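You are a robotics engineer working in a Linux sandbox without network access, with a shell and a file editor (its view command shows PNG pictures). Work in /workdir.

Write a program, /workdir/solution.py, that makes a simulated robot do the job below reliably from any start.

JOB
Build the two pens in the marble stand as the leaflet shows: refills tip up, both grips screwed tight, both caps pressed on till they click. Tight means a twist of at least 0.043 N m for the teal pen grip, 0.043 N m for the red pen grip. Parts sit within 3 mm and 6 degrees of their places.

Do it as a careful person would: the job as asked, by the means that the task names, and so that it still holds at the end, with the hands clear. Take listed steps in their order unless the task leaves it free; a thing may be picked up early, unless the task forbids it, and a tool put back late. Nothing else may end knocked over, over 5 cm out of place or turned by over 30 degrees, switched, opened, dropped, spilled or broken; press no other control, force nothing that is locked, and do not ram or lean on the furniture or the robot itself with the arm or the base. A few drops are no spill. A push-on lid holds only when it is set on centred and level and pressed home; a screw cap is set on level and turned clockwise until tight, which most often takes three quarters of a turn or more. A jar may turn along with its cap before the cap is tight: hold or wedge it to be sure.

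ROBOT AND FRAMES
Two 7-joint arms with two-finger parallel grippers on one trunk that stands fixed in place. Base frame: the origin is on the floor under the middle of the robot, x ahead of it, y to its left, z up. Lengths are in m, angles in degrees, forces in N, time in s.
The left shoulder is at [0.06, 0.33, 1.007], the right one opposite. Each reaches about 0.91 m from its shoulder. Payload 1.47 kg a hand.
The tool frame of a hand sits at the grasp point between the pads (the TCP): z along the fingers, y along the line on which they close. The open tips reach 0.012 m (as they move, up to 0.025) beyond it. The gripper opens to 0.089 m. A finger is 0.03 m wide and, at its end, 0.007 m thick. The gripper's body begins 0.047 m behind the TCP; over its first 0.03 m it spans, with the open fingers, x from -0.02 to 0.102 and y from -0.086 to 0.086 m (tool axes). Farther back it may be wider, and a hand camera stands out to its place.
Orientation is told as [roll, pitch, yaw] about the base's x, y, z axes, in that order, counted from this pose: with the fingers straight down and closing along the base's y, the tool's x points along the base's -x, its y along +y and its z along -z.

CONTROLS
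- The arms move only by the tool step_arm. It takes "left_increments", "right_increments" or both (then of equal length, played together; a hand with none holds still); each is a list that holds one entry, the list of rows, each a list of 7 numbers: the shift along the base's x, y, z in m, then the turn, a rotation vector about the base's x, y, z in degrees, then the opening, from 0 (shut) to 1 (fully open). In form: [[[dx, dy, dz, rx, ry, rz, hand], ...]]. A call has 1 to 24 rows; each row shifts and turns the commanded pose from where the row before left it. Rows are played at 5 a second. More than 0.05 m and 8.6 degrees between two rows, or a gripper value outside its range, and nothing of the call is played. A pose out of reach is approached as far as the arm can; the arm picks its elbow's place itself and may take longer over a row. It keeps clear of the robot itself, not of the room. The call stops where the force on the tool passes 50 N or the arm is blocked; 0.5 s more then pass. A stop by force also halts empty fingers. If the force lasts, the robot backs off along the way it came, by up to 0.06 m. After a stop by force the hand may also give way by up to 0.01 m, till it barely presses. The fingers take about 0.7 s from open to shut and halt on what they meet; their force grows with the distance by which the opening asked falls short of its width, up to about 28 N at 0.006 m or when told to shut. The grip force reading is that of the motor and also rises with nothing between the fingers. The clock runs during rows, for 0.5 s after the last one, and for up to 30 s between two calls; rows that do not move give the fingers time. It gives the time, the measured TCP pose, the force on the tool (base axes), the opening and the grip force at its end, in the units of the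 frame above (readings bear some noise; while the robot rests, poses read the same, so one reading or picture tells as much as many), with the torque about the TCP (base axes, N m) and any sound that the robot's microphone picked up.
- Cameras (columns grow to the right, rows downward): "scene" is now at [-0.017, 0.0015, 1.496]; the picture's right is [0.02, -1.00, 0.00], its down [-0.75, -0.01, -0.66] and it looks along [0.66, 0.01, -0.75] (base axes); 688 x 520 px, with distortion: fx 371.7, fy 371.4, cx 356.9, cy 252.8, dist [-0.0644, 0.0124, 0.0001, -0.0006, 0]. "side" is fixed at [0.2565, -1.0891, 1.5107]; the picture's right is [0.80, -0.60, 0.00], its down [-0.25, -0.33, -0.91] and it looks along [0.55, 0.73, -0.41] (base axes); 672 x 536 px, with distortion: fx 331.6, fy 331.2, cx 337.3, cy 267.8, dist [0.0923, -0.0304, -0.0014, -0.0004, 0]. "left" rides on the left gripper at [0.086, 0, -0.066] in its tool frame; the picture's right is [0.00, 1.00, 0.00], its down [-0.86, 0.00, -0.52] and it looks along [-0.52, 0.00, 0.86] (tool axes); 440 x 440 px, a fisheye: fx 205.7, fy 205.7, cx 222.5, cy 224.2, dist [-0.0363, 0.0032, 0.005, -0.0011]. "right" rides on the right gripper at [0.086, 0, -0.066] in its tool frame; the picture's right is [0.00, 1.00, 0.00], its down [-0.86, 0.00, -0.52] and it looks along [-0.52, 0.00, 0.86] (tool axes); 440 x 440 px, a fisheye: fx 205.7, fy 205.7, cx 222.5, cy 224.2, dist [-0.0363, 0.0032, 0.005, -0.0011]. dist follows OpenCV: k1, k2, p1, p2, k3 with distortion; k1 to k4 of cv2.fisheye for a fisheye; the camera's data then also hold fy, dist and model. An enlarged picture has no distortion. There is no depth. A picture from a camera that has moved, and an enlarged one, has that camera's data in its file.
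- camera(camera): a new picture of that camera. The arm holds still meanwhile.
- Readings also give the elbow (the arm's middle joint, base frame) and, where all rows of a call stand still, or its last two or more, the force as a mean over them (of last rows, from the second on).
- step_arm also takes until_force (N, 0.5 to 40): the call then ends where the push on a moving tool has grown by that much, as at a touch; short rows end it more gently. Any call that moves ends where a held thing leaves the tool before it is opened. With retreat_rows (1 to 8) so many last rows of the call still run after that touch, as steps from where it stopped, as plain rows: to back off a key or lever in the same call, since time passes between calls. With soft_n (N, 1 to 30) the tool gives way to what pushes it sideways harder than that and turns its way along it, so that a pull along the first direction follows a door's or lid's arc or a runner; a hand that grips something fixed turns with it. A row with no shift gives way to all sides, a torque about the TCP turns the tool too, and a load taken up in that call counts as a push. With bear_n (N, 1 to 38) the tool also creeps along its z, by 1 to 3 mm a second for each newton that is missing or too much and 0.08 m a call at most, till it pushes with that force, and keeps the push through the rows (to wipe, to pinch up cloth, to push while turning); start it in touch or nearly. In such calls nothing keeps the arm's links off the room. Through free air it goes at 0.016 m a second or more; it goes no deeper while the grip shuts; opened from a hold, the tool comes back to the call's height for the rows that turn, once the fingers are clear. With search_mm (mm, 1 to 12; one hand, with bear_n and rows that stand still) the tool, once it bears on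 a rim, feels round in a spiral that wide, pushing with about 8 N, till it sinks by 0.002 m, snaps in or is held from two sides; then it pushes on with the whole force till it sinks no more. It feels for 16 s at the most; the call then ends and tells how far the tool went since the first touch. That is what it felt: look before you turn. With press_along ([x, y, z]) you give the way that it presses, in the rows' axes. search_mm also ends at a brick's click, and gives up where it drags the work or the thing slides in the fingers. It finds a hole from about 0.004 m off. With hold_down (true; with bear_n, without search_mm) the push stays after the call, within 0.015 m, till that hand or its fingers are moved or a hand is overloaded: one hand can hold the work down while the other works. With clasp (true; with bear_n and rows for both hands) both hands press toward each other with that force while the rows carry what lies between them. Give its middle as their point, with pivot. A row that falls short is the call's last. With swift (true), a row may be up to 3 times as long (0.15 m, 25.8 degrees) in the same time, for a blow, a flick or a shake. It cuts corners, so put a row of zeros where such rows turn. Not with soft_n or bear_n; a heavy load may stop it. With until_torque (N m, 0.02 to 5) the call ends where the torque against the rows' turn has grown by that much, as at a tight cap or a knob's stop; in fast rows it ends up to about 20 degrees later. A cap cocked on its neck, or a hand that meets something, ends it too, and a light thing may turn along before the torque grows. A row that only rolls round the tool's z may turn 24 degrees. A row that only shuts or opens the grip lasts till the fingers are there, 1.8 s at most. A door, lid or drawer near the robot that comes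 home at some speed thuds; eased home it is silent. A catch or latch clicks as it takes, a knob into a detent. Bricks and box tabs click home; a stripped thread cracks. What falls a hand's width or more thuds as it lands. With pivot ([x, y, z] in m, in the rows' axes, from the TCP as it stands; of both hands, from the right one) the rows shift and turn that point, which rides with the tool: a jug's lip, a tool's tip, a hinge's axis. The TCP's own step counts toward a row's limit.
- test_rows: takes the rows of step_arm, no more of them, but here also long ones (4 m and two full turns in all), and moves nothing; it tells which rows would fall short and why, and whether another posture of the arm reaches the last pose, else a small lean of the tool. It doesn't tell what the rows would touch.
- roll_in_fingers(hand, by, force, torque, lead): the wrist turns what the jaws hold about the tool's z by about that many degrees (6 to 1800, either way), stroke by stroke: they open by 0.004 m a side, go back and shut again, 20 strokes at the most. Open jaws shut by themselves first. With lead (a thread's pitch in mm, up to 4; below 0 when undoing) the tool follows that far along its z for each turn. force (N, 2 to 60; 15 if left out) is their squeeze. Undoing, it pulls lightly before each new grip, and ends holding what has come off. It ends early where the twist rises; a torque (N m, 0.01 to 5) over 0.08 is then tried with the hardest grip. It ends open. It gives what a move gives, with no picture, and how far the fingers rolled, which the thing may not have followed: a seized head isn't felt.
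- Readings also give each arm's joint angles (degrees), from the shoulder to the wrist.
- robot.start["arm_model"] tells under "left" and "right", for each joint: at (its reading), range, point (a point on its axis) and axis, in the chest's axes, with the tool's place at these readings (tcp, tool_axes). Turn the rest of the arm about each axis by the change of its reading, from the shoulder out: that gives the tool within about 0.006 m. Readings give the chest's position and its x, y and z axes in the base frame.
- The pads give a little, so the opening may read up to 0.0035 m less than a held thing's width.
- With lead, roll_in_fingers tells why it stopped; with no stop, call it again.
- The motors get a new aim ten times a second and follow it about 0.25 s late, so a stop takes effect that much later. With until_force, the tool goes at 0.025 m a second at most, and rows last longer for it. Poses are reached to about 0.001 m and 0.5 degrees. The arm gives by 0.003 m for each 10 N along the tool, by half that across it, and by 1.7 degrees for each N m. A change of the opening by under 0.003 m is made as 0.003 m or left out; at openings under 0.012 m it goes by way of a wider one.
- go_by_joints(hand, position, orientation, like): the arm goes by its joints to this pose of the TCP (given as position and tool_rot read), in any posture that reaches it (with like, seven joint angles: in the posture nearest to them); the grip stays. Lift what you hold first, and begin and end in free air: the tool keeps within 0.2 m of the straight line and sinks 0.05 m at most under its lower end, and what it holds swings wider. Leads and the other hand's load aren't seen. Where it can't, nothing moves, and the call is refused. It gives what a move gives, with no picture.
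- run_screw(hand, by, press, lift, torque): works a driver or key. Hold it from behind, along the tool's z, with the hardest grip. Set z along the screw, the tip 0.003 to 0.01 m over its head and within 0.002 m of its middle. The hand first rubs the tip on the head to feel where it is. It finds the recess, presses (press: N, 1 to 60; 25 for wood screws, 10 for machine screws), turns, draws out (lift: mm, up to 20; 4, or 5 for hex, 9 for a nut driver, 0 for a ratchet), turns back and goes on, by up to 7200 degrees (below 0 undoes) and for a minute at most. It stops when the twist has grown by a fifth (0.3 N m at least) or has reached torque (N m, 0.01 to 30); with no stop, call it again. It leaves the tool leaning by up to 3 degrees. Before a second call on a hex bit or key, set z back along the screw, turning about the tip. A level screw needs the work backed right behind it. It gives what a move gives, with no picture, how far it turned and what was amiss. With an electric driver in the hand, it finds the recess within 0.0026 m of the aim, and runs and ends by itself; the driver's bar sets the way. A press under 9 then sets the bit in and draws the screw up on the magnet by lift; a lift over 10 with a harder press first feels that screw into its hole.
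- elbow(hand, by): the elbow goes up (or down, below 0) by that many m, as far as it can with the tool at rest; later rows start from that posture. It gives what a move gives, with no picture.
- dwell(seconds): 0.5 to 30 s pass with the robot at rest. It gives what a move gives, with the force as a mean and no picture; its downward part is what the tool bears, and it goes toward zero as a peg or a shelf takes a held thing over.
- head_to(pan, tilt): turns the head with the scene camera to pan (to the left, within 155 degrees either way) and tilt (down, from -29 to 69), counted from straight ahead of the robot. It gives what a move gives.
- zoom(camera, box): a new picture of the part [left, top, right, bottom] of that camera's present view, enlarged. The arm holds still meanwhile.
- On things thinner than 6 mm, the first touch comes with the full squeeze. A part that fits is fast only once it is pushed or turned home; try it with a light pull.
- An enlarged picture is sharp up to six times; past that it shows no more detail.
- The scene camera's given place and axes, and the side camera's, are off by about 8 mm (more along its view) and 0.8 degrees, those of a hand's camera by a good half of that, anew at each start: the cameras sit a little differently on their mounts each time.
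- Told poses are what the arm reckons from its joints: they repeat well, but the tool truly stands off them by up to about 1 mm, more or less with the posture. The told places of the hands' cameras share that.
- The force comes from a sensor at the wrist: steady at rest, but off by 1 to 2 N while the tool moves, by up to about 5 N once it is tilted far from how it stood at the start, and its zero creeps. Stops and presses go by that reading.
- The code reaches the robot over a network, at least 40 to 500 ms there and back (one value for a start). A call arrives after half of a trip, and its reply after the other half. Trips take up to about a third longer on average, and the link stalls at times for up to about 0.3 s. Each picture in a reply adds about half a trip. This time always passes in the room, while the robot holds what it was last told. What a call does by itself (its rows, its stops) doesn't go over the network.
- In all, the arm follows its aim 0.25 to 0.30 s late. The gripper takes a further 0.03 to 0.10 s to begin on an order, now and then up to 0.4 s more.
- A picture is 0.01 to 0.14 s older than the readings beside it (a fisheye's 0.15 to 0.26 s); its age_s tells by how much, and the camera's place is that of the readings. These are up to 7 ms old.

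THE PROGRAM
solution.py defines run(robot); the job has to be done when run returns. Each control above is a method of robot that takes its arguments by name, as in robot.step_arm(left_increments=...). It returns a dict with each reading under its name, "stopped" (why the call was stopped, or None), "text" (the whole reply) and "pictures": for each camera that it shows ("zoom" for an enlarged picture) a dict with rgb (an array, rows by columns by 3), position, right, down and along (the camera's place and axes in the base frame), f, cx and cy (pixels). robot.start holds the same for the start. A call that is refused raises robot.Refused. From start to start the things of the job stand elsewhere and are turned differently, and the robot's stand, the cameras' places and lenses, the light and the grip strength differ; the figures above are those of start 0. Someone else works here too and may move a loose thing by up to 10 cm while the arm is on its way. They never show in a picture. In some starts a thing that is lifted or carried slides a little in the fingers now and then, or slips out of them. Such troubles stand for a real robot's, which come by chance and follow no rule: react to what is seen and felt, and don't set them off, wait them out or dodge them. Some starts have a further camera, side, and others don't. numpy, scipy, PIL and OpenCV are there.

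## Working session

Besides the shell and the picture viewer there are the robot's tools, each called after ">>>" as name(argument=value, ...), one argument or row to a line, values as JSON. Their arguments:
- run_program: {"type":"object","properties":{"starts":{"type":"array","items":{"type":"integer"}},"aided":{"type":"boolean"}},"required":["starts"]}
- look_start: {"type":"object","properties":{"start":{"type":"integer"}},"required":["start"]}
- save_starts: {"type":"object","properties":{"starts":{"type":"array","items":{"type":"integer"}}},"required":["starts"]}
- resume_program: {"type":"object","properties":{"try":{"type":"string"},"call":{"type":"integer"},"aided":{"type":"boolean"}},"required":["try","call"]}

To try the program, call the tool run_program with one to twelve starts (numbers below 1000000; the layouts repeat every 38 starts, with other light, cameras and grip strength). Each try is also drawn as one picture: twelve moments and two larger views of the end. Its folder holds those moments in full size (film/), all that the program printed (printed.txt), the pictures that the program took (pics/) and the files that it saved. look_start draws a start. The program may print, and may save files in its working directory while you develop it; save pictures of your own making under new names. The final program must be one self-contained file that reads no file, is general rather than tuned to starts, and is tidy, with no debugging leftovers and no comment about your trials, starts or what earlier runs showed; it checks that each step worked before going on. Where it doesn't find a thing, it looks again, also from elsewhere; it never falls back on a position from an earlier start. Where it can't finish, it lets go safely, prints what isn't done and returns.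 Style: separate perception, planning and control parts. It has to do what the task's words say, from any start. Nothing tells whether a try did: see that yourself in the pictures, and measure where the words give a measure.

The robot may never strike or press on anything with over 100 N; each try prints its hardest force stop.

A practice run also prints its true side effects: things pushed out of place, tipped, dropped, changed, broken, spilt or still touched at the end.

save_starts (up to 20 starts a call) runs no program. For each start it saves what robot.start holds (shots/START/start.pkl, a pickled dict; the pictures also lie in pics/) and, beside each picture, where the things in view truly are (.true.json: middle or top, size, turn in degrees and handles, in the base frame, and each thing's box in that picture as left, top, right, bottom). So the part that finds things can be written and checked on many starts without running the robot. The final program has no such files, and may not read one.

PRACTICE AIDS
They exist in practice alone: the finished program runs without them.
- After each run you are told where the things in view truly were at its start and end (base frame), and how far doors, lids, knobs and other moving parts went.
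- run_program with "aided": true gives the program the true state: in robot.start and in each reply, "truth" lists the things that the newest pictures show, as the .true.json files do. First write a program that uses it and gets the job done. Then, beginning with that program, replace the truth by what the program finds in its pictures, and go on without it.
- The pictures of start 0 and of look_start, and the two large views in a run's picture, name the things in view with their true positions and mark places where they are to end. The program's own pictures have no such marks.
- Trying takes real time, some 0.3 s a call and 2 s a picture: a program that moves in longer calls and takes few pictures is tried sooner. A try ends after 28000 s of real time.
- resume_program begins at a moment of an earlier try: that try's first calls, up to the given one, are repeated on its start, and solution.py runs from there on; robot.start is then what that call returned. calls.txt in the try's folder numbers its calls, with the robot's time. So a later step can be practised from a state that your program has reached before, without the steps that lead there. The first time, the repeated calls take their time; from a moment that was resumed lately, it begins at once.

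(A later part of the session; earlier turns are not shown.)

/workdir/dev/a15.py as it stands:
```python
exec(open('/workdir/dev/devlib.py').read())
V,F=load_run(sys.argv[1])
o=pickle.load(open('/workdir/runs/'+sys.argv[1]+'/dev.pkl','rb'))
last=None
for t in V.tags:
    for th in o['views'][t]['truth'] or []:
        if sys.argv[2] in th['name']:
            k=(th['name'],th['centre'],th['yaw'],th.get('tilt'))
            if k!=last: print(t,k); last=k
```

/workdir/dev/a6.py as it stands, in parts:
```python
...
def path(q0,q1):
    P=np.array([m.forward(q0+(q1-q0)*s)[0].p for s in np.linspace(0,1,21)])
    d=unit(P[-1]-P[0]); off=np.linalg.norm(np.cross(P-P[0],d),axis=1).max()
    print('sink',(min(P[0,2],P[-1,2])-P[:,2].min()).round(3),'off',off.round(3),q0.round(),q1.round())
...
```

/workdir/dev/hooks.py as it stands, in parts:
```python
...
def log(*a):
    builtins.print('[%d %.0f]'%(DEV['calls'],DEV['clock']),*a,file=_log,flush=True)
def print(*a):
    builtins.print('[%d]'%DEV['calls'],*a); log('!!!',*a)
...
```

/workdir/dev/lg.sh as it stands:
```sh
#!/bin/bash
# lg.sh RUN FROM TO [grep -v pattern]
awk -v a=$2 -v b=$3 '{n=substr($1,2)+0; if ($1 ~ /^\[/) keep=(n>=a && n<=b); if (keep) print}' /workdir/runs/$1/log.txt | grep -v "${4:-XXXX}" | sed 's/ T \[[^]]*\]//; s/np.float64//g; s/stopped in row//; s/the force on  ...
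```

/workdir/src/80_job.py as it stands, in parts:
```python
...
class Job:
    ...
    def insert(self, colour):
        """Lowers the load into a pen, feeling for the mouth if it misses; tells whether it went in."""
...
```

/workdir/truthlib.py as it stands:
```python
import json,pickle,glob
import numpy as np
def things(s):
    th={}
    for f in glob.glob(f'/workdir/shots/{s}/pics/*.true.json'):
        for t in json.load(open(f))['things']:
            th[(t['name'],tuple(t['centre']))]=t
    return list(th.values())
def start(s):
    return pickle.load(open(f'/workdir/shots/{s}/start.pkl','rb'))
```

```bash
cd /workdir; for r in runs/026_*; do echo $r; grep -E 'go_by_joints|refused' $r/log.txt | sed 's/ F \[.*op [0-9.]*//' | cut -c1-170; python3 - $r <<'E'
import re,sys
for s in 'lr':
    q=[(int(re.match(r'\[(\d+)',l).group(1)),eval(re.search(r' q (\[[^]]*\])',l).group(1))) for l in open(sys.argv[1]+'/log.txt') if ' . %s '%s in l]
    n=len(q); print('  ',s,' '.join('%d:%d/%d/%d'%(c,a[0],a[1],a[2]) for c,a in q[2::max(1,n//12)]))
E
done
```

```text
runs/026_start106
[3 7]    . r go_by_joints  [449.7, -300.5, 1130.1] q [3, -28, 1, 122, 1, 72, -1] 
[4 11]    . l go_by_joints  [449.8, 300.0, 1130.4] q [4, -28, 0, 121, 0, 72, 0] 
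   l 5:11/-14/8 67:10/26/18 88:1/-8/38 215:-21/58/72 231:-3/38/36 247:-8/41/44 286:2/53/50 302:-7/68/77 318:1/53/51 360:-23/66/83 380:-111/73/143 421:-6/66/76 439:-55/55/104
   r 8:10/-14/9 92:24/7/16 107:32/39/6 122:39/21/8 137:37/48/16 152:28/36/10 167:18/15/13 184:40/47/15 197:18/2/26 265:33/43/18 334:3/52/7 347:-2/0/47 393:72/46/-54
runs/026_start107
[3 7]    . r go_by_joints  [449.5, -300.3, 1129.9] q [5, -28, -1, 122, -1, 72, 0] 
[4 11]    . l go_by_joints  [450.0, 300.3, 1130.5] q [3, -28, 1, 122, 1, 72, -1] 
   l 5:10/-14/9 9:22/41/12 11:30/49/2 13:25/49/11 15:21/51/19 17:25/37/5 19:-2/-36/-4 20:-10/-39/-8 33:13/3/12 48:-11/-39/-8 113:10/14/8 114:10/13/8 129:-11/-39/-8 443:14/-11/15 444:14/-11/15 453:-11/-39/-8
   r 8:-8/-39/-10 79:14/32/8 138:5/35/13 178:34/44/12 217:8/60/26 248:40/60/-21 279:11/44/17 316:9/56/20 347:9/56/20 384:37/48/-20 422:7/51/33 473:4/62/48 511:-48/-41/15
runs/026_start111
[3 7]    . r go_by_joints  [450.1, -300.1, 1129.5] q [5, -28, -1, 121, 0, 72, 1] 
[4 11]    . l go_by_joints  [450.2, 300.4, 1130.0] q [3, -28, 1, 121, 1, 72, -1] 
   l 5:10/-14/9 71:6/32/3 121:32/44/16 178:16/54/25 225:18/60/30 249:19/59/27 376:-118/-65/133 422:-110/-87/92 459:-91/-116/84 496:-86/-115/90 527:-113/-84/84 557:-123/-74/92 586:-89/-92/97
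   r 8:-8/-39/-10 100:29/48/13 146:21/37/10 193:38/60/13 277:31/58/20 298:4/57/30 316:31/54/-9 334:5/57/28 355:9/65/8 463:30/10/-22 614:116/11/-87 636:115/7/-87 656:108/1/-80
runs/026_start113
[3 6]    . r go_by_joints  [449.8, -300.1, 1130.5] q [5, -28, -1, 121, 0, 72, 0] 
[4 10]    . l go_by_joints  [450.3, 300.2, 1130.2] q [2, -28, 2, 121, 1, 72, -1] 
   l 5:9/-14/10 19:-3/-38/-3 55:13/28/9 63:29/49/3 71:9/25/8 78:8/26/8 86:19/60/22 95:46/64/10 101:45/63/10 108:20/9/14 365:13/2/12 384:29/56/17 391:39/49/-17
   r 8:-8/-40/-10 129:1/44/26 162:14/44/31 193:6/45/27 220:1/65/45 245:0/64/45 274:-3/35/26 301:3/58/35 327:2/29/1 407:61/52/-46 438:62/26/-43 469:42/-4/-19 500:19/-46/-26
runs/026_start122
[3 7]    . r go_by_joints  [449.8, -299.8, 1130.5] q [4, -28, 0, 121, 0, 72, 0] 
[4 10]    . l go_by_joints  [450.0, 299.6, 1129.9] q [3, -28, 1, 121, 1, 72, -1] 
   l 5:10/-14/8 35:10/-2/10 61:15/33/4 72:14/5/17 84:31/49/6 98:28/52/13 108:15/42/13 120:39/50/15 130:18/14/20 242:16/14/19 302:11/-14/15 359:7/-1/13 420:-16/-39/-5
   r 8:-9/-39/-9 32:21/30/3 141:32/48/15 150:13/41/20 160:26/47/20 169:10/35/17 178:27/45/22 186:27/46/22 194:9/11/26 238:-23/-39/0 291:-5/10/15 361:-4/-4/21
runs/026_start76
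[3 7]    . r go_by_joints  [449.6, -300.0, 1129.8] q [4, -28, 1, 122, 1, 72, 0] 
[4 11]    . l go_by_joints  [450.3, 299.9, 1130.6] q [4, -28, 0, 121, 0, 72, 0] 
   l 5:11/-14/8 55:10/23/6 72:4/19/7 88:14/50/24 105:14/38/16 202:14/51/22 215:0/61/56 228:14/50/23 241:-22/-8/54 346:11/52/29 361:10/52/32 378:9/48/44
   r 9:-10/-39/-9 120:18/33/11 139:35/44/12 159:36/50/16 179:35/42/17 247:31/37/16 266:12/46/19 281:12/46/19 296:11/46/21 313:31/51/16 392:17/44/12 410:6/47/30 427:4/47/34
runs/026_start77
[3 7]    . r go_by_joints  [449.9, -300.4, 1129.8] q [4, -28, 0, 121, 0, 72, 0] 
[4 10]    . l go_by_joints  [450.0, 300.0, 1130.2] q [2, -28, 1, 121, 1, 72, 0] 
   l 5:10/-14/9 54:8/23/3 67:18/44/6 81:4/21/3 97:17/36/13 109:11/43/14 208:17/57/14 219:17/56/14 230:17/57/16 241:0/63/45 252:17/56/14 328:-14/9/23 457:-15/10/24
   r 8:-10/-39/-9 113:20/18/18 125:19/43/10 139:35/48/13 151:23/43/12 164:41/56/12 176:21/39/6 189:24/46/12 262:33/39/20 275:18/43/12 327:4/12/10 413:4/12/10 496:18/15/20
runs/026_start80
[3 7]    . r go_by_joints  [450.3, -300.0, 1130.0] q [5, -28, 0, 121, 0, 72, 0] 
[4 11]    . l go_by_joints  [450.3, 300.4, 1130.0] q [4, -28, 0, 121, 0, 72, 0] 
   l 5:11/-14/8 17:25/44/5 51:24/39/-3 57:24/40/-4 64:12/17/22 94:25/55/18 100:25/57/18 106:23/52/5 112:-3/-40/-13 450:24/66/6 455:24/66/6 461:57/72/-35 466:14/26/27
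   r 8:-9/-40/-10 118:-16/27/18 155:20/44/20 193:15/56/16 225:1/64/36 255:2/63/35 285:2/62/34 321:2/59/23 351:32/60/-21 381:2/59/23 418:0/61/38 481:-49/14/70 517:-3/59/46
runs/026_start82
[3 6]    . r go_by_joints  [450.0, -300.2, 1130.3] q [5, -28, 0, 121, 0, 72, 0] 
[4 9]    . l go_by_joints  [449.9, 300.1, 1130.2] q [4, -28, 0, 121, 0, 72, 0] 
   l 5:11/-14/8 58:14/36/1 79:35/55/-4 123:10/66/4 166:42/30/-38 208:47/65/-40 225:49/67/-42 241:-2/66/37 257:49/66/-40 273:49/67/-42 289:38/46/-17 430:56/58/-55 449:42/57/-40
   r 8:-9/-39/-9 102:6/48/8 151:33/50/-12 197:35/44/-12 309:26/40/-8 331:47/67/-48 350:9/59/10 369:47/67/-47 388:22/44/-3 411:14/57/18 475:73/60/-63 499:70/86/-93 523:80/61/-143
runs/026_start86
[3 6]    . r go_by_joints  [449.9, -299.6, 1130.5] q [5, -28, -1, 121, 0, 72, 0] 
[4 10]    . l go_by_joints  [449.9, 299.3, 1130.4] q [3, -28, 2, 121, 1, 72, 0] 
   l 5:10/-14/9 18:29/28/3 54:14/26/11 61:14/30/11 69:29/46/4 78:10/24/10 84:10/26/10 92:24/52/16 101:46/47/9 107:24/32/7 115:29/19/16 123:32/35/12 130:31/56/10
   r 8:-8/-39/-10 154:14/31/15 181:30/37/21 207:34/52/-13 228:12/54/29 250:30/26/19 276:4/43/24 297:4/43/24 319:6/26/10 346:14/52/24 371:12/52/31 400:6/41/20 425:-7/45/43
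runs/026_start91
[3 6]    . r go_by_joints  [450.0, -300.1, 1130.2] q [3, -28, 1, 121, 1, 72, -1] 
[4 10]    . l go_by_joints  [450.0, 300.3, 1129.9] q [4, -28, 1, 122, 0, 72, 0] 
   l 5:10/-14/8 75:-19/50/24 108:17/55/5 161:28/42/-17 215:-12/71/62 242:-12/70/60 269:22/56/9 320:18/64/37 347:20/63/32 374:-8/78/72 429:-1/55/45 490:-12/80/79 677:-56/47/99
   r 8:-9/-39/-9 118:25/52/13 180:39/42/19 195:22/59/16 283:31/54/16 297:-10/-39/-9 408:28/61/4 463:27/44/-13 476:39/12/-10 522:33/9/-14 578:28/55/-10 637:26/9/-6 694:26/55/-3
runs/026_start99
[3 6]    . r go_by_joints  [450.1, -300.2, 1130.5] q [5, -28, 0, 121, 0, 72, 0] 
[4 10]    . l go_by_joints  [449.7, 299.6, 1130.1] q [4, -28, 0, 121, 0, 72, 0] 
   l 5:11/-14/8 60:13/24/6 82:13/50/22 104:26/48/12 125:27/44/21 213:26/57/10 230:-3/67/55 247:26/57/11 264:26/57/10 282:-30/-38/5 378:-18/4/48 400:12/42/18 419:-2/3/32
   r 8:-9/-40/-9 146:31/43/17 164:31/35/15 183:14/2/14 202:22/48/10 297:5/40/22 314:0/62/37 329:1/62/35 344:-1/61/37 425:1/59/14 442:-33/0/60 462:-5/51/44 479:-63/6/90
```

```bash
cd /workdir; for r in runs/026_*; do echo $r $(grep -E '<< calibrate' $r/log.txt | cut -d' ' -f4- | sed 's/, /,/g' | tr '\n' ' ' | cut -c1-330); done; python3 - <<'E'
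import sys; sys.path.insert(0,'/workdir')
import truthlib
for s in (106,107,111,113,122,76,77,80,82,86,91,99):
    t=truthlib.things(s%38); print(s,[ (k['centre']) for k in (t.values() if isinstance(t,dict) else t) if 'stand' in k['name']])
E
```

```text
runs/026_start106 calibrate_camera ([[619.9,80.1,778.9],[619.9,-10.6,778.9]],1.16,[5,5]) calibrate ([4.6,-2.9,-3.5],[-0.08,-0.1,0.23],[619.9,34.8,738.9],0.06) calibrate_camera ([[620.2,79.9,781.4],[620.2,-10.0,781.4]],1.28,[5,5]) calibrate ([1.5,0.2,-1.5],[-0.72,0.16,0.01],[620.2,35.0,741.4],-0.06)
runs/026_start107 calibrate_camera ([[720.6,-19.7,779.8],[720.5,-109.8,779.8]],1.14,[5,5]) calibrate ([1.9,3.2,1.0],[0.07,0.29,0.09],[720.6,-64.7,739.8],-0.03) calibrate_camera ([[720.5,-21.0,779.8],[720.5,-111.4,779.8]],1.21,[5,5]) calibrate ([-5.1,0.4,4.8],[-0.14,-0.22,0.32],[720.5,-66.2,739.8],0.0)
runs/026_start111 calibrate_camera ([[721.0,31.5,779.3],[721.5,-58.9,779.3]],1.15,[5,5]) calibrate ([-2.4,1.1,5.1],[-0.22,0.01,-0.41],[721.2,-13.7,739.3],0.31) calibrate_camera ([[720.6,31.5,779.3],[720.6,-59.0,779.3]],1.27,[5,5]) calibrate ([6.6,-3.0,-8.4],[0.11,0.41,-0.15],[720.6,-13.8,739.3],-0.04)
runs/026_start113 calibrate_camera ([[720.5,-20.0,779.2],[720.6,-110.6,779.2]],1.22,[5,5]) calibrate ([-1.1,-4.5,-5.2],[0.62,0.01,0.14],[720.6,-65.3,739.2],0.02) calibrate_camera ([[719.9,-19.9,778.2],[719.9,-110.7,778.2]],1.42,[5,5]) calibrate ([-3.4,3.8,15.0],[0.46,0.07,-0.16],[719.9,-65.3,738.2],-0.01)
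runs/026_start122 calibrate_camera ([[720.0,29.7,779.6],[720.1,-60.6,779.6]],1.15,[5,5]) calibrate ([-4.2,4.4,-1.3],[-0.06,-0.17,0.32],[720.1,-15.5,739.6],0.02) calibrate_camera ([[720.3,29.7,779.0],[720.0,-60.9,779.0]],1.15,[5,5]) calibrate ([-1.4,-2.0,-8.3],[0.12,0.35,0.14],[720.2,-15.6,739.0],-0.15)
runs/026_start76 calibrate_camera ([[670.3,29.6,779.8],[670.3,-60.5,779.8]],1.13,[5,5]) calibrate ([2.9,-0.8,-1.0],[-0.07,0.28,-0.32],[670.3,-15.4,739.8],-0.05) calibrate_camera ([[669.7,30.0,779.9],[669.4,-60.0,779.9]],1.29,[5,5]) calibrate ([-1.9,3.4,11.5],[0.14,0.07,-0.02],[669.5,-15.0,739.9],-0.17)
runs/026_start77 calibrate_camera ([[718.6,80.5,779.4],[719.1,-9.7,779.4]],1.21,[5,5]) calibrate ([1.7,-0.5,-4.7],[-0.37,-0.28,-0.25],[718.8,35.4,739.4],0.32) calibrate_camera ([[720.3,80.6,779.2],[720.4,-10.0,779.2]],1.23,[5,5]) calibrate ([0.6,-3.6,-0.5],[0.06,0.34,0.13],[720.4,35.3,739.2],0.03)
runs/026_start80 calibrate_camera ([[770.0,-19.1,779.9],[770.1,-109.2,779.9]],1.2,[5,5]) calibrate ([-2.2,-4.5,-6.4],[-0.43,-0.14,-0.16],[770.1,-64.1,739.9],0.02) calibrate_camera ([[771.0,-18.9,780.8],[771.0,-109.4,780.8]],1.2,[5,5]) calibrate ([1.9,-1.0,5.1],[-0.22,0.25,0.12],[771.0,-64.2,740.8],0.03)
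runs/026_start82 calibrate_camera ([[769.9,30.4,779.0],[769.8,-60.1,779.0]],1.18,[5,5]) calibrate ([3.7,3.0,-5.9],[0.01,0.26,-0.09],[769.9,-14.9,739.0],-0.06) calibrate_camera ([[768.7,30.4,779.1],[768.5,-60.4,779.1]],1.58,[5,5]) calibrate ([-2.8,0.2,0.9],[0.09,0.36,0.1],[768.6,-15.0,739.1],-0.13)
runs/026_start86 calibrate_camera ([[669.5,-20.6,780.1],[668.8,-111.0,780.1]],1.19,[5,5]) calibrate ([-5.3,-2.7,10.1],[0.16,0.11,-0.12],[669.2,-65.8,740.1],-0.43) calibrate_camera ([[669.1,-20.4,777.0],[669.4,-111.2,777.0]],1.28,[5,5]) calibrate ([-0.9,-1.7,3.3],[-0.19,0.45,-0.07],[669.3,-65.8,737.0],0.13)
runs/026_start91 calibrate_camera ([[769.8,79.3,780.6],[769.8,-10.7,780.6]],1.29,[5,5]) calibrate ([-6.5,-4.1,1.9],[0.27,0.32,0.17],[769.8,34.3,740.6],0.03) calibrate_camera ([[770.2,79.8,781.1],[770.2,-10.6,781.1]],1.29,[5,5]) calibrate ([-0.1,3.0,-6.8],[0.51,0.21,0.02],[770.2,34.6,741.1],-0.04)
runs/026_start99 calibrate_camera ([[719.8,29.7,780.1],[720.1,-60.2,780.1]],1.37,[5,5]) calibrate ([1.9,-6.9,-7.1],[0.04,-0.49,0.34],[719.9,-15.2,740.1],0.18) calibrate_camera ([[719.9,30.0,779.9],[719.7,-60.3,779.9]],1.19,[5,5]) calibrate ([-1.3,2.2,6.1],[-0.21,0.44,0.03],[719.8,-15.2,739.9],-0.09)
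106 [[0.62, 0.035, 0.76]]
107 [[0.72, -0.065, 0.76]]
111 [[0.72, -0.015, 0.76]]
113 [[0.72, -0.065, 0.76]]
122 [[0.72, -0.015, 0.76]]
76 []
77 []
80 []
82 []
86 [[0.67, -0.065, 0.76]]
91 [[0.77, 0.035, 0.76]]
99 []
```

```bash
cd /workdir; for r in runs/026_*; do echo $r; grep -A14 '>> press' $r/log.txt | grep -E "plan_press|'until_force': 2" | cut -c1-140; grep -B1 "heard" $r/log.txt | cut -c1-230 | sed 's/ T \[[^]]*\]//; s/q \[[^]]*\]//'; done
```

```text
runs/026_start106
[364 748] << plan_press ('left', 0)
[369 758]    . l 13 {'until_force': 2} [620.3, 80.1, 920.3] F [-0.4, -0.5, 1.0] T [0.09, -0.06, 0.0] op 0.0 q [-22, 61, 81, 80, -59, 87, 30]
[425 877] << plan_press ('left', 0)
[431 888]    . l 13 {'until_force': 2} [620.8, -10.6, 920.2] F [-0.5, -1.0, 1.1] T [0.16, -0.1, 0.01] op 0.0 q [-4, 64, 76, 63, -60, 91, 25]
[374 766]    . l 4  [620.5, 80.0, 919.9] F [-0.7, -0.4, 15.6] op 0.0  
[375 767]    . l 4  [619.8, 79.5, 918.8] F [-0.7, 0.4, 19.3] op 0.0  {'heard': 'snap'}
--
[436 896]    . l 4  [621.1, -11.0, 919.6] F [-0.8, -0.7, 16.8] op 0.0  
[437 898]    . l 4  [620.5, -11.4, 918.9] F [-0.6, -0.7, 18.0] op 0.0  {'heard': 'snap'}
runs/026_start107
[409 894] << plan_press ('right', 15)
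[414 904]    . r 13 {'until_force': 2} [729.2, -17.4, 923.4] F [-0.5, -0.6, 0.5] T [0.1, -0.06, 0.0] op 0.0 q [7, 52, 33, 59, -30, 62, 12] {
[492 1080] << plan_press ('right', 8)
[496 1089]    . r 13 {'until_force': 2} [731.6, -107.3, 922.1] F [-0.3, -0.4, 0.6] T [0.06, 0.01, -0.02] op 0.0 q [-2, 52, 40, 58, -33, 71, 
[424 922]    . r 4  [730.0, -17.3, 922.2] F [0.0, -0.2, 22.2] op 0.0  
[425 923]    . r 4  [728.7, -16.9, 921.7] F [0.0, -0.2, 24.9] op 0.0  {'heard': 'snap'}
--
[504 1103]    . r 4  [732.0, -106.7, 921.5] F [-0.3, -0.2, 20.0] op 0.0  
[505 1105]    . r 4  [731.4, -107.4, 920.4] F [-0.2, -0.3, 20.6] op 0.0  {'heard': 'snap'}
runs/026_start111
[551 1241] << plan_press ('left', 15)
[557 1252]    . l 13 {'until_force': 2} [729.5, 28.6, 923.9] F [-0.9, -0.1, 0.1] T [0.02, -0.13, 0.04] op 0.0 q [-123, -74, 92, 57, 82, 83, 
[637 1418] << plan_press ('right', 15)
[644 1430]    . r 13 {'until_force': 2} [728.5, -55.8, 923.4] F [1.3, -0.6, 0.3] T [0.11, 0.14, -0.01] op 0.0 q [48, 51, -45, 66, 39, 62, -1
[565 1265]    . l 4  [729.5, 29.2, 923.1] F [-0.6, 0.0, 21.1] op 0.0  
[566 1267]    . l 4  [729.6, 28.9, 922.4] F [-0.4, -0.4, 23.4] op 0.0  {'heard': 'snap'}
--
[653 1445]    . r 4  [729.1, -55.9, 922.4] F [1.9, 0.0, 21.7] op 0.0  
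[654 1447]    . r 4  [729.3, -56.0, 921.9] F [1.5, -0.5, 22.5] op 0.0  {'heard': 'snap'}
runs/026_start113
[418 828] << plan_press ('right', 15)
[423 836]    . r 13 {'until_force': 2} [727.7, -16.0, 922.8] F [1.5, -0.7, 0.1] T [0.12, 0.18, 0.06] op 0.0 q [42, 51, -31, 59, 27, 61, -12]
[481 943] << plan_press ('right', 8)
[485 950]    . r 13 {'until_force': 2} [731.6, -106.2, 921.6] F [1.3, -0.3, 0.1] T [0.06, 0.18, 0.03] op 0.0 q [30, 48, -21, 60, 18, 67, -8]
[361 703] >> put_down 
[362 708]    . r 23  [599.7, -120.4, 893.6] F [1.5, -0.5, -0.2] op 0.0  {'stopped': 'stopped in row 19 (right hand): the held thing left the tool; the commanded pose is now the
--
[432 850]    . r 4  [728.2, -16.0, 922.0] F [2.1, 0.2, 19.7] op 0.0  
[433 852]    . r 4  [727.5, -16.3, 921.2] F [1.8, 0.1, 21.0] op 0.0  {'heard': 'snap'}
--
[493 962]    . r 4  [732.4, -106.4, 921.0] F [1.6, -0.1, 19.2] op 0.0  
[494 963]    . r 4  [731.9, -106.0, 920.2] F [1.3, -0.3, 20.9] op 0.0  {'heard': 'snap'}
runs/026_start122
runs/026_start76
[352 747] << plan_press ('left', 0)
[356 756]    . l 13 {'until_force': 2} [670.9, 28.9, 920.4] F [0.3, -0.3, 1.0] T [0.05, 0.02, 0.0] op 0.0 q [11, 53, 32, 52, -25, 82, 9] {'s
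[412 877] << plan_press ('right', 0)
[418 888]    . r 13 {'until_force': 2} [669.4, -59.2, 919.8] F [-0.7, -0.3, 0.9] T [0.03, -0.08, 0.01] op 0.0 q [5, 48, 34, 61, -25, 77, 11]
[362 766]    . l 4  [671.2, 28.4, 919.7] F [0.6, -0.2, 15.5] op 0.0  
[363 767]    . l 4  [671.2, 28.6, 918.7] F [-0.1, -0.3, 17.3] op 0.0  {'heard': 'snap'}
--
[427 903]    . r 4  [670.3, -59.0, 918.8] F [-1.7, -0.8, 25.0] op 0.0  
[428 905]    . r 4  [668.9, -59.5, 918.3] F [-1.8, -0.6, 26.4] op 0.0  {'heard': 'snap'}
runs/026_start77
runs/026_start80
[420 1000] << plan_press ('right', 22)
[427 1014]    . r 13 {'until_force': 2} [775.1, -17.7, 925.0] F [0.7, 0.6, 0.3] T [-0.1, 0.08, -0.02] op 0.0 q [14, 55, 20, 51, -20, 55, 8] 
[502 1189] << plan_press ('right', 15)
[510 1205]    . r 13 {'until_force': 2} [778.9, -107.9, 923.7] F [0.4, 0.6, 0.5] T [-0.09, 0.06, -0.01] op 0.0 q [-2, 60, 46, 48, -42, 69, 1
[437 1033]    . r 4  [775.3, -17.3, 923.8] F [1.0, 0.9, 20.1] op 0.0  
[438 1035]    . r 4  [775.2, -17.4, 923.2] F [0.5, 0.6, 22.3] op 0.0  {'heard': 'snap'}
--
[517 1218]    . r 4  [779.6, -108.0, 922.9] F [1.2, 0.5, 16.3] op 0.0  
[518 1220]    . r 4  [778.7, -107.5, 922.3] F [0.7, 0.7, 18.7] op 0.0  {'heard': 'snap'}
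runs/026_start82
[438 831] << plan_press ('left', 22)
[445 841]    . l 13 {'until_force': 2} [774.3, 27.4, 923.5] F [0.4, -0.4, 0.5] T [0.04, 0.04, 0.01] op 0.0 q [42, 58, -40, 54, 39, 57, -15] 
[503 946] << plan_press ('right', 22)
[508 954]    . r 13 {'until_force': 2} [774.4, -59.7, 924.1] F [0.4, -0.2, 0.3] T [0.03, 0.05, 0.03] op 0.0 q [53, 79, -94, 57, 92, 79, -26]
[450 848]    . l 4  [773.9, 27.5, 922.9] F [0.8, -0.3, 11.3] op 0.0  
[451 849]    . l 4  [774.8, 27.3, 922.2] F [0.4, -0.5, 12.4] op 0.0  {'heard': 'snap'}
--
[515 964]    . r 4  [774.9, -59.6, 923.3] F [0.1, -0.1, 17.8] op 0.0  
[516 965]    . r 4  [773.9, -59.5, 922.6] F [0.4, -0.4, 20.5] op 0.0  {'heard': 'snap'}
runs/026_start86
[361 689] << plan_press ('right', 0)
[366 698]    . r 13 {'until_force': 2} [670.0, -20.3, 918.8] F [0.6, -0.3, 0.4] T [0.05, 0.08, -0.01] op 0.0 q [13, 53, 31, 51, -24, 81, 10]
[417 794] << plan_press ('right', 0)
[421 802]    . r 13 {'until_force': 2} [669.7, -110.6, 918.8] F [0.3, -0.4, 0.2] T [0.07, 0.04, -0.01] op 0.0 q [-7, 45, 43, 70, -30, 75, 15
[371 706]    . r 4  [670.3, -19.9, 918.1] F [0.2, -0.7, 12.8] op 0.0  
[372 708]    . r 4  [669.9, -20.2, 917.4] F [-0.3, -0.7, 15.0] op 0.0  {'heard': 'snap'}
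--
[426 810]    . r 4  [670.3, -110.9, 918.5] F [-0.5, -0.8, 14.0] op 0.0  
[427 811]    . r 4  [669.8, -109.9, 917.5] F [-0.4, -1.3, 16.8] op 0.0  {'heard': 'snap'}
runs/026_start91
[440 881] << plan_press ('left', 22)
[446 890]    . l 13 {'until_force': 2} [774.7, 77.2, 924.4] F [-0.3, 0.0, 1.2] T [0.0, 0.0, 0.0] op 0.0 q [-9, 59, 56, 62, -54, 59, 22] {'st
[497 989] << plan_press ('right', 22)
[535 1057] << plan_press ('right', 22)
[573 1117] << plan_press ('right', 22)
[611 1177] << plan_press ('right', 22)
[651 1239] << plan_press ('right', 22)
[690 1298] << plan_press ('right', 22)
[451 897]    . l 4  [775.3, 77.1, 923.9] F [-0.2, 0.0, 13.3] op 0.0  
[452 899]    . l 4  [775.1, 77.1, 922.9] F [-0.3, 0.1, 14.3] op 0.0  {'heard': 'snap'}
runs/026_start99
[403 858] << plan_press ('left', 15)
[408 866]    . l 13 {'until_force': 2} [728.1, 25.4, 923.1] F [0.4, -0.5, 0.1] T [0.07, 0.04, 0.0] op 0.0 q [12, 48, 23, 61, -20, 59, 9] {'s
[465 981] << plan_press ('right', 15)
[471 992]    . r 13 {'until_force': 2} [727.5, -57.1, 923.1] F [0.1, -0.2, 0.9] T [0.04, 0.02, 0.02] op 0.0 q [-4, 50, 45, 66, -38, 61, 17] 
[416 880]    . l 4  [728.7, 24.6, 922.2] F [1.0, -0.3, 18.2] op 0.0  
[417 881]    . l 4  [728.8, 25.5, 921.5] F [0.6, -0.3, 19.4] op 0.0  {'heard': 'snap'}
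--
[476 1000]    . r 4  [727.5, -57.3, 922.7] F [0.2, -0.1, 12.0] op 0.0  
[477 1002]    . r 4  [727.8, -57.3, 921.6] F [0.2, -0.1, 14.1] op 0.0  {'heard': 'snap'}
```

```bash
cd /workdir; for r in 77 122; do grep -n -E '!!!|<< find_on_pen|^      (red|teal|None)|<< refind' runs/026_start$r/log.txt | awk -F'[][ ]' '1' | sed 's/np.float64//g' | tail -32 | cut -c1-170; echo; done
```

```text
1114:      red grip [699.0, -102.2, 736.6] ax [-0.01  0.97 -0.24]
1119:[412 714] !!! Trouble with getting the red pen's grip put in place: no hand can get at the part.
1183:      teal cap [555.1, -42.6, 747.8] ax [-0.9  -0.43  0.  ]
1184:      red cap [698.5, -97.4, 754.7] ax [-0.05 -0.95  0.32]
1246:      teal cap [554.6, -41.8, 747.8] ax [-0.9  -0.43 -0.  ]
1247:      red cap [697.0, -94.3, 758.7] ax [ 0.11 -0.99 -0.03]
1309:      teal cap [554.9, -42.1, 747.8] ax [-0.9  -0.43  0.  ]
1310:      red cap [697.9, -95.1, 758.5] ax [-0.02 -0.99  0.16]
1317:[451 793] << find_on_pen ((7.07), [('red pen grip', [721.0, -10.0, 863.0], -122.0, 2), ('red pen barrel', [720.0, -10.0, 796.0], -90.0, 0)])
1321:[453 795] << find_on_pen ((6.79), [('red pen grip', [721.0, -10.0, 863.0], -122.0, 2), ('red pen barrel', [720.0, -10.0, 796.0], -90.0, 0)])
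1325:[455 798] << find_on_pen ((7.24), [('red pen grip', [721.0, -10.0, 863.0], -122.0, 2), ('red pen barrel', [720.0, -10.0, 796.0], -90.0, 0)])
1326:[455 798] !!! Trouble with getting the red pen's grip put in place: the part was not found.
1393:      teal cap [555.1, -42.6, 747.8] ax [-0.9  -0.43  0.  ]
1394:      red cap [698.5, -95.2, 757.5] ax [-0.05 -0.95  0.32]
1458:      teal cap [554.5, -41.7, 747.8] ax [-0.9  -0.43  0.  ]
1459:      red cap [696.6, -93.9, 759.3] ax [ 0.11 -0.99 -0.01]
1523:      teal cap [555.0, -42.1, 747.8] ax [-0.9  -0.43 -0.  ]
1524:      red cap [698.7, -94.9, 757.3] ax [-0.03 -0.99  0.13]
1531:[495 863] << find_on_pen ((6.0), [('red pen grip', [721.0, -10.0, 863.0], -122.0, 2), ('red pen barrel', [720.0, -10.0, 796.0], -90.0, 0)])
1535:[497 866] << find_on_pen ((6.84), [('red pen grip', [721.0, -10.0, 863.0], -122.0, 2), ('red pen barrel', [720.0, -10.0, 796.0], -90.0, 0)])
1539:[499 868] << find_on_pen ((7.2), [('red pen grip', [721.0, -10.0, 863.0], -122.0, 2), ('red pen barrel', [720.0, -10.0, 796.0], -90.0, 0)])
1540:[499 868] !!! Trouble with getting the red pen's grip put in place: the part was not found.
1542:[500 873] !!! Not done: the red pen's grip put in place.
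1543:[500 873] !!! Not done: the red pen's grip screwed tight.
1544:[500 873] !!! Not done: the teal pen's cap put in place.
1545:[500 873] !!! Not done: the teal pen's cap turned to the front.
1546:[500 873] !!! Not done: the teal pen's cap pressed on.
1547:[500 873] !!! Not done: the teal pen's cap checked for its clip.
1548:[500 873] !!! Not done: the red pen's cap put in place.
1549:[500 873] !!! Not done: the red pen's cap turned to the front.
1550:[500 873] !!! Not done: the red pen's cap pressed on.
1551:[500 873] !!! Not done: the red pen's cap checked for its clip.

1143:      teal cap [809.4, -269.3, 747.8] ax [-0.55 -0.84  0.  ]
1144:      red cap [557.4, -177.8, 747.8] ax [ 0.06 -1.   -0.  ]
1209:      red grip [581.7, 125.5, 779.3] ax [0. 0. 1.]
1210:      teal grip [809.9, -263.9, 754.5] ax [ 0.69  0.72 -0.07]
1211:      red cap [557.3, -178.2, 747.8] ax [ 0.07 -1.   -0.  ]
1221:[374 670] << refind (None, [('teal pen grip', [721.0, 31.0, 863.0], -100.0, 2)])
1222:[374 670] !!! Trouble with getting the teal pen's grip put in place: the grip is not where it was.
1286:      red grip [582.0, 125.1, 779.3] ax [0. 0. 1.]
1287:      teal cap [808.9, -268.7, 747.8] ax [-0.53 -0.85 -0.  ]
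1288:      red cap [557.3, -177.7, 747.8] ax [ 0.07 -1.    0.  ]
1354:      red grip [581.9, 125.8, 779.3] ax [0. 0. 1.]
1355:      teal cap [808.2, -268.4, 747.8] ax [-0.56 -0.83  0.  ]
1356:      red cap [557.5, -177.7, 747.8] ax [ 0.06 -1.    0.  ]
1421:      red grip [581.7, 125.5, 779.3] ax [0. 0. 1.]
1422:      teal cap [808.8, -269.7, 747.8] ax [-0.54 -0.84  0.  ]
1423:      red cap [557.3, -178.3, 747.8] ax [ 0.06 -1.    0.  ]
1431:[415 738] << find_on_pen ((6.59), [('teal pen grip', [721.0, 31.0, 863.0], -100.0, 2), ('teal pen barrel', [720.0, 30.0, 796.0], -90.0, 0)])
1435:[417 741] << find_on_pen ((7.34), [('teal pen grip', [721.0, 31.0, 863.0], -100.0, 2), ('teal pen barrel', [720.0, 30.0, 796.0], -90.0, 0)])
1439:[419 744] << find_on_pen ((6.5), [('teal pen grip', [721.0, 31.0, 863.0], -100.0, 2), ('teal pen barrel', [720.0, 30.0, 796.0], -90.0, 0)])
1440:[419 744] !!! Trouble with getting the teal pen's grip put in place: the part was not found.
1442:[420 749] !!! Not done: the teal pen's grip put in place.
1443:[420 749] !!! Not done: the teal pen's grip screwed tight.
1444:[420 749] !!! Not done: the red pen's grip put in place.
1445:[420 749] !!! Not done: the red pen's grip screwed tight.
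1446:[420 749] !!! Not done: the teal pen's cap put in place.
1447:[420 749] !!! Not done: the teal pen's cap turned to the front.
1448:[420 749] !!! Not done: the teal pen's cap pressed on.
1449:[420 749] !!! Not done: the teal pen's cap checked for its clip.
1450:[420 749] !!! Not done: the red pen's cap put in place.
1451:[420 749] !!! Not done: the red pen's cap turned to the front.
1452:[420 749] !!! Not done: the red pen's cap pressed on.
1453:[420 749] !!! Not done: the red pen's cap checked for its clip.
```

```bash
cd /workdir; cat truthlib.py | head -30; python3 - <<'E'
import sys; sys.path.insert(0,'/workdir')
import truthlib
for s in range(38):
    t=truthlib.things(s); t=list(t.values()) if isinstance(t,dict) else t
    odd=[(k['name'][:12],[round(1000*c) for c in k['centre']],k.get('yaw'),k.get('tilt')) for k in t if ('cap' in k['name'] and (k['centre'][2]>.7495 or k.get('tilt')!=90)) or ('ring' in k['name'] and (k['centre'][2]>.7455 or k.get('tilt')))]
    if odd: print(s,odd,[([round(1000*c) for c in k['centre']],k.get('yaw')) for k in t if 'board' in k['name'] or 'peg' in k['name']][:1])
E
```

```text
import json,pickle,glob
import numpy as np
def things(s):
    th={}
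    for f in glob.glob(f'/workdir/shots/{s}/pics/*.true.json'):
        for t in json.load(open(f))['things']:
            th[(t['name'],tuple(t['centre']))]=t
    return list(th.values())
def start(s):
    return pickle.load(open(f'/workdir/shots/{s}/start.pkl','rb'))
1 [('red pen cap', [699, -96, 756], 19.0, 70)] []
6 [('red pen cap', [634, -108, 761], 71.0, 90)] [([635, -81, 752], -88.0)]
9 [('teal pen cap', [596, -288, 760], 87.0, 90)] [([621, -295, 752], -101.0)]
10 [('red pen cap', [569, -205, 754], 108.0, 73)] []
12 [('red pen cap', [534, -205, 760], 62.0, 90)] [([577, -172, 752], -90.0)]
13 [('teal pen cap', [460, -52, 760], 106.0, 90)] [([507, -85, 752], -90.0)]
14 [('brass ring', [542, -326, 744], -130.0, 180), ('red pen cap', [615, -267, 750], -34.0, 90)] [([534, -253, 752], -88.0)]
16 [('brass ring', [660, -144, 756], -117.0, 0)] [([650, -132, 752], -104.0)]
17 [('brass ring', [687, -322, 756], -82.0, 0)] []
20 [('brass ring', [692, -153, 756], 53.0, 0)] [([744, -142, 752], -82.0)]
21 [('teal pen cap', [566, -76, 760], 165.0, 90)] [([588, -99, 752], -67.0)]
27 [('brass ring', [543, -120, 756], -44.0, 0)] [([536, -82, 752], -101.0)]
31 [('red pen cap', [597, -231, 754], 128.0, 75)] [([670, -250, 752], -90.0)]
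32 [('teal pen cap', [538, -263, 760], 138.0, 90)] [([587, -214, 752], -86.0)]
```

```bash
cd /workdir; grep -E '^      (red|teal) cap' runs/026_start107/log.txt; W=200 dev/lg.sh 026_start107 426 440 'fit[0-9]* \(BARREL\|REFILL\|GRIP\|RACK\|BOARD\|STAND\|LEAF\)'; W=200 dev/lg.sh 026_start107 105 112 'fit[0-9]* \(BARREL\|REFILL\|GRIP\|RACK\|BOARD\|STAND\|LEAF\)'; python3 dev/a15.py 026_start107 ring | head -20
```

```text
      teal cap [718.6, -179.5, 747.8] ax [ 0.92 -0.38  0.1 ]
      red cap [596.9, -231.7, 754.2] ax [ 0.75 -0.61  0.25]
      red cap [596.8, -231.6, 753.2] ax [ 0.76 -0.61  0.23]
      teal cap [718.0, -179.3, 748.3] ax [ 0.93 -0.37  0.  ]
      red cap [585.6, -210.9, 748.3] ax [ 0.63 -0.78  0.  ]
[426 926]    . r 6  [728.9,-17.6,924.1] F [-0.3,-0.5,0.1] op 0.0 q [8,52,33,58,-29,62,12] 
[427 929]    . r 10  [544.3,-43.1,947.8] F [-0.2,-0.4,-0.3] op 0.0 q [-18,5,48,129,-9,18,6] 
[428 929]   fit232 RING q0.85 [720.9,-20.5,835.8] d [0.4,-0.1,0.0] ax [0.0,0.0,57.3] yaw -0.0 [428]
[428 929]   fit233 CAP q0.81 [720.9,-20.2,846.3] d [0.0,0.3,-2.5] ax [0.0,0.0,57.3] yaw -0.0 [428]
[428 929] << find_on_pen ((0.51),[('teal pen cap',[719.0,-20.0,870.0],-90.0,0)])
[428 929] >> turn_clip cap teal 
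[428 929] << plan_sweep ('right',30,-45,95)
[429 929]   fit234 CAP q0.83 [721.1,-20.4,846.0] d [0.6,0.1,0.2] ax [0.0,0.0,57.3] yaw -0.0 [429]
[429 929]   fit235 CLIP q0.88 [721.1,-20.4,846.0] d [0.0,0.0,0.0] ax [0.0,0.0,57.3] yaw -179.8 [429]
[429 929] << find_clip (-179.8,[('teal pen cap',[719.0,-20.0,870.0],-90.0,0)])
[429 929] >> fit cap red
[429 929] << plan_pick ('right','tilt',70,'held',[-4.2,-0.0,28.6],'gap',0.007,'az',-39)
[429 929] >> take right
[430 937]    . r 22  [584.0,-222.5,945.2] F [-0.5,-0.4,0.0] op 0.0328 q [-22,20,36,98,-7,69,55] 
[431 937]   fit236 CAP q0.78 [577.5,-216.4,747.6] d [-1.0,0.6,-0.1] ax [43.5,-34.9,13.2] yaw -39.6 [431]
[431 937] << refind ([595.7,-231.0,753.1],[('red pen cap',[597.0,-230.0,754.0],128.0,75)])
[432 941]    . r 7  [583.6,-221.6,805.3] F [-0.3,-0.4,-0.3] op 0.0328 q [-19,32,33,108,-15,51,59] 
[433 941]   fit237 CAP q0.67 [577.1,-215.6,747.5] d [-0.4,0.7,-0.1] ax [43.4,-35.0,13.2] yaw -39.7 [433]
[433 941] << refind ([595.3,-230.3,753.0],[('red pen cap',[597.0,-230.0,754.0],128.0,75)])
[434 943]    . r 2  [582.8,-221.0,805.7] F [-0.2,-0.5,-0.4] op 0.0328 q [-19,31,33,108,-15,50,59] 
[435 946]    . r 7 {'until_force': 3} [582.4,-221.0,780.4] F [-0.3,-0.5,0.0] op 0.0328 q [-18,34,31,108,-16,48,59] 
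[436 947]    . r 2  [583.4,-221.7,779.4] F [-0.6,-0.6,0.0] op 0.0328 q [-18,34,31,108,-16,47,59] 
[437 948]    . r 2  [582.6,-221.0,779.7] F [-0.2,-0.4,-0.3] op 0.0328 q [-18,34,31,108,-16,47,59] 
[438 950]    . r 5 {'until_force': 3} [582.6,-220.6,775.3] F [-0.6,-0.5,-0.3] op 0.0328 q [-18,34,31,108,-16,47,60] 
[439 952]    . r 2  [582.6,-220.7,775.4] F [-0.6,-0.5,0.2] op 0.0192 q [-18,34,31,108,-16,47,60] 
[440 954]    . r 7  [582.9,-220.9,801.3] F [-0.1,-0.3,-0.5] op 0.0 q [-19,32,32,108,-14,50,58] {'stopped': ' 7 (right hand): the held thing left the tool; the commanded pose is now the measured one'}
[440 954] !!! Trouble with getting the red pen's cap put in place: the right hand did not arrive:  7 (right hand): the held thing left the tool; the commanded pose is now the measured one.
[440 954] >> recover  
[105 232]    . r 2  [721.8,-20.7,864.3] F [0.1,0.0,0.4] op 0.0312 q [18,43,9,80,-12,36,10] 
[106 236]    . r 12  [530.5,-51.2,929.6] F [0.3,0.1,0.0] op 0.0312 q [14,5,17,125,-3,30,2] 
[107 236]   fit107 RING q0.95 [721.8,-20.0,836.0] d [-0.0,-0.0,-2.8] ax [0.0,0.0,57.3] yaw -0.0 [107]
[107 236] << find_on_pen ((0.22),[('brass ring',[721.0,-20.0,840.0],170.0,0)])
[107 236] >> fit ring red
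[107 236] << plan_pick ('right','tilt',14,'held',[-8.6,0.0,28.4],'gap',0.007,'az',60)
[107 236] >> take right
[108 240]    . r 11  [551.9,-157.9,928.2] F [0.4,0.1,-0.1] op 0.034 q [3,6,14,120,12,45,-51] 
[109 240]   fit108 RING q0.87 [551.4,-158.2,739.6] d [-0.1,0.2,-0.2] ax [0.0,0.0,57.3] yaw 0.0 [109]
[109 240] << refind ([551.4,-158.2,743.6],[('brass ring',[551.0,-158.0,744.0],175.0,0)])
[110 244]    . r 7  [551.4,-157.5,786.9] F [-0.2,-0.1,-0.2] op 0.034 q [4,21,14,126,12,23,-54] 
[111 244]   fit109 RING q0.00 [553.4,-157.5,739.6] d [1.9,0.7,0.0] ax [0.0,0.0,57.3] yaw 0.0 [111]
[111 244] << refind (None,[('brass ring',[631.0,-140.0,744.0],169.0,0)])
[111 244] !!! Trouble with getting the red pen's ring put in place: the ring is not where it was.
[111 244] >> recover  
[112 250]    . r 22  [650.3,-286.7,1039.9] F [0.3,-0.3,0.2] op 0.034 q [-1,8,6,101,-1,53,1] 
6 ('brass ring', [0.551, -0.158, 0.744], 175.0, 0)
6 ('brass ring', [0.768, -0.232, 0.744], 161.0, 0)
7 ('brass ring', [0.551, -0.158, 0.744], 175.0, 0)
7 ('brass ring', [0.768, -0.232, 0.744], 161.0, 0)
10 ('brass ring', [0.551, -0.158, 0.744], 175.0, 0)
34 ('brass ring', [0.768, -0.232, 0.744], 161.0, 0)
35 ('brass ring', [0.551, -0.158, 0.744], 175.0, 0)
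35 ('brass ring', [0.768, -0.232, 0.744], 161.0, 0)
36 ('brass ring', [0.551, -0.158, 0.744], 175.0, 0)
36 ('brass ring', [0.768, -0.232, 0.744], 161.0, 0)
37 ('brass ring', [0.551, -0.158, 0.744], 175.0, 0)
37 ('brass ring', [0.768, -0.232, 0.744], 161.0, 0)
38 ('brass ring', [0.551, -0.158, 0.744], 175.0, 0)
40 ('brass ring', [0.768, -0.232, 0.744], 161.0, 0)
41 ('brass ring', [0.551, -0.158, 0.744], 175.0, 0)
41 ('brass ring', [0.768, -0.232, 0.744], 161.0, 0)
42 ('brass ring', [0.551, -0.158, 0.744], 175.0, 0)
44 ('brass ring', [0.768, -0.232, 0.744], 161.0, 0)
45 ('brass ring', [0.551, -0.158, 0.744], 175.0, 0)
45 ('brass ring', [0.768, -0.232, 0.744], 161.0, 0)
```

```bash
cd /workdir; grep -h -E "<< plan_pick" runs/026_*/log.txt | awk '{$1="";$2="";print}' | sed 's/np.float64//' | grep -E "'tilt', (5[0-9]|[6-9][0-9])" ; cat dev/inhand.py
```

```text
  << plan_pick ('right', 'tilt', 78, 'held', [-25.8, -0.0, 26.5], 'gap', 0.007, 'az', -49)
  << plan_pick ('right', 'tilt', 70, 'held', [-22.9, -0.0, 35.4], 'gap', 0.0027, 'az', -54)
  << plan_pick ('right', 'tilt', 78, 'held', [-25.8, 0.0, 26.5], 'gap', 0.007, 'az', 0)
  << plan_pick ('right', 'tilt', 78, 'held', [-25.8, 0.0, 26.5], 'gap', 0.007, 'az', 0)
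  << plan_pick ('right', 'tilt', 70, 'held', [-4.2, -0.0, 28.6], 'gap', 0.007, 'az', -39)
  << plan_pick ('right', 'tilt', 70, 'held', [-9.6, -0.0, 26.6], 'gap', 0.007, 'az', -51)
  << plan_pick ('left', 'tilt', 84, 'held', [-21.2, 0.0, 21.7], 'gap', 0.007, 'az', 0)
  << plan_pick ('left', 'tilt', 84, 'held', [-21.2, 0.0, 21.7], 'gap', 0.007, 'az', 0)
  << plan_pick ('left', 'tilt', 84, 'held', [-21.2, 0.0, 21.7], 'gap', 0.007, 'az', 0)
  << plan_pick ('left', 'tilt', 84, 'held', [-21.2, 0.0, 21.7], 'gap', 0.007, 'az', 0)
  << plan_pick ('left', 'tilt', 84, 'held', [-21.2, 0.0, 21.7], 'gap', 0.007, 'az', 0)
  << plan_pick ('left', 'tilt', 84, 'held', [-21.2, 0.0, 21.7], 'gap', 0.007, 'az', 0)
  << plan_pick ('left', 'tilt', 84, 'held', [-21.2, 0.0, 21.7], 'gap', 0.007, 'az', 0)
  << plan_pick ('left', 'tilt', 84, 'held', [-21.2, 0.0, 21.7], 'gap', 0.007, 'az', 0)
  << plan_pick ('left', 'tilt', 78, 'held', [-25.8, 0.0, 26.5], 'gap', 0.007, 'az', -163)
  << plan_pick ('right', 'tilt', 62, 'held', [3.0, 0.0, 23.7], 'gap', 0.007, 'az', -169)
  << plan_pick ('right', 'tilt', 78, 'held', [-25.8, 0.0, 26.5], 'gap', 0.007, 'az', 90)
  << plan_pick ('left', 'tilt', 78, 'held', [-25.8, 0.0, 26.5], 'gap', 0.007, 'az', -99)
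  << plan_pick ('right', 'tilt', 78, 'held', [-25.8, 0.0, 26.5], 'gap', 0.007, 'az', -25)
  << plan_pick ('right', 'tilt', 78, 'held', [-21.1, 0.0, 28.2], 'gap', 0.007, 'az', 0)
  << plan_pick ('right', 'tilt', 78, 'held', [-25.8, 0.0, 26.5], 'gap', 0.007, 'az', 98)
  << plan_pick ('left', 'tilt', 78, 'held', [-25.8, 0.0, 26.5], 'gap', 0.007, 'az', -172)
  << plan_pick ('right', 'tilt', 78, 'held', [-25.8, 0.0, 26.5], 'gap', 0.007, 'az', -51)
  << plan_pick ('left', 'tilt', 84, 'held', [-26.1, 0.0, 22.2], 'gap', 0.007, 'az', 57)
  << plan_pick ('right', 'tilt', 78, 'held', [-25.8, 0.0, 26.5], 'gap', 0.007, 'az', 54)
  << plan_pick ('right', 'tilt', 78, 'held', [-25.8, 0.0, 26.5], 'gap', 0.007, 'az', 162)
  << plan_pick ('right', 'tilt', 70, 'held', [-14.3, -0.0, 28.3], 'gap', 0.007, 'az', -18)
  << plan_pick ('right', 'tilt', 70, 'held', [-14.3, 0.0, 28.3], 'gap', 0.007, 'az', 4)
  << plan_pick ('right', 'tilt', 78, 'held', [-25.8, 0.0, 26.5], 'gap', 0.007, 'az', 162)
  << plan_pick ('right', 'tilt', 78, 'held', [-20.9, -0.0, 25.5], 'gap', 0.007, 'az', -33)
  << plan_pick ('left', 'tilt', 78, 'held', [-25.8, 0.0, 26.5], 'gap', 0.007, 'az', -92)
  << plan_pick ('right', 'tilt', 84, 'held', [-26.0, 0.0, 25.9], 'gap', 0.0027, 'az', -85)
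import re,sys,glob,numpy as np
rows={}
for f in sorted(glob.glob('/workdir/runs/%s*/log.txt'%sys.argv[1])):
    L=open(f).read().split('\n')
    for i,l in enumerate(L):
        if '<< find_in_hand' in l:
            r,_,g,t=eval(l.split('find_in_hand ')[1])
            fl=[x for x in L[max(i-4,0):i] if '  fit' in x][-2:]
            q=[float(re.search(r' q([\d.]+)',x).group(1)) for x in fl]; d=[eval(re.search(r' d (\[.*?\])',x).group(1)) for x in fl]
            if not t: continue
            T=np.array(t[0][1]); k=t[0][0].split()[-1]
            rows.setdefault(k,[]).append((f.split('/')[-2][9:],l.split()[0][1:],q,(T-g).round(1),None if r is None else (np.array(r)-T).round(1),t[0][3],d[1]))
for k,v in rows.items():
    print(k,len(v),'firm q',np.round(np.percentile([x[2][0] for x in v],[0,10,50]),2),'slid q',np.round(np.percentile([x[2][1] for x in v],[0,10,50]),2),'slid dz-true dz',np.round(np.percentile([x[6][2]-x[3][2] for x in v],[0,10,50,90,100]),1))
    for x in v:
        if x[4] is None or abs(x[3]).max()>1.6 or abs(x[4]).max()>1.3 or x[5]>2: print('   ',x[0],x[1],'q',x[2],'true-guess',x[3],'fit-true',x[4],'tilt',x[5])
```

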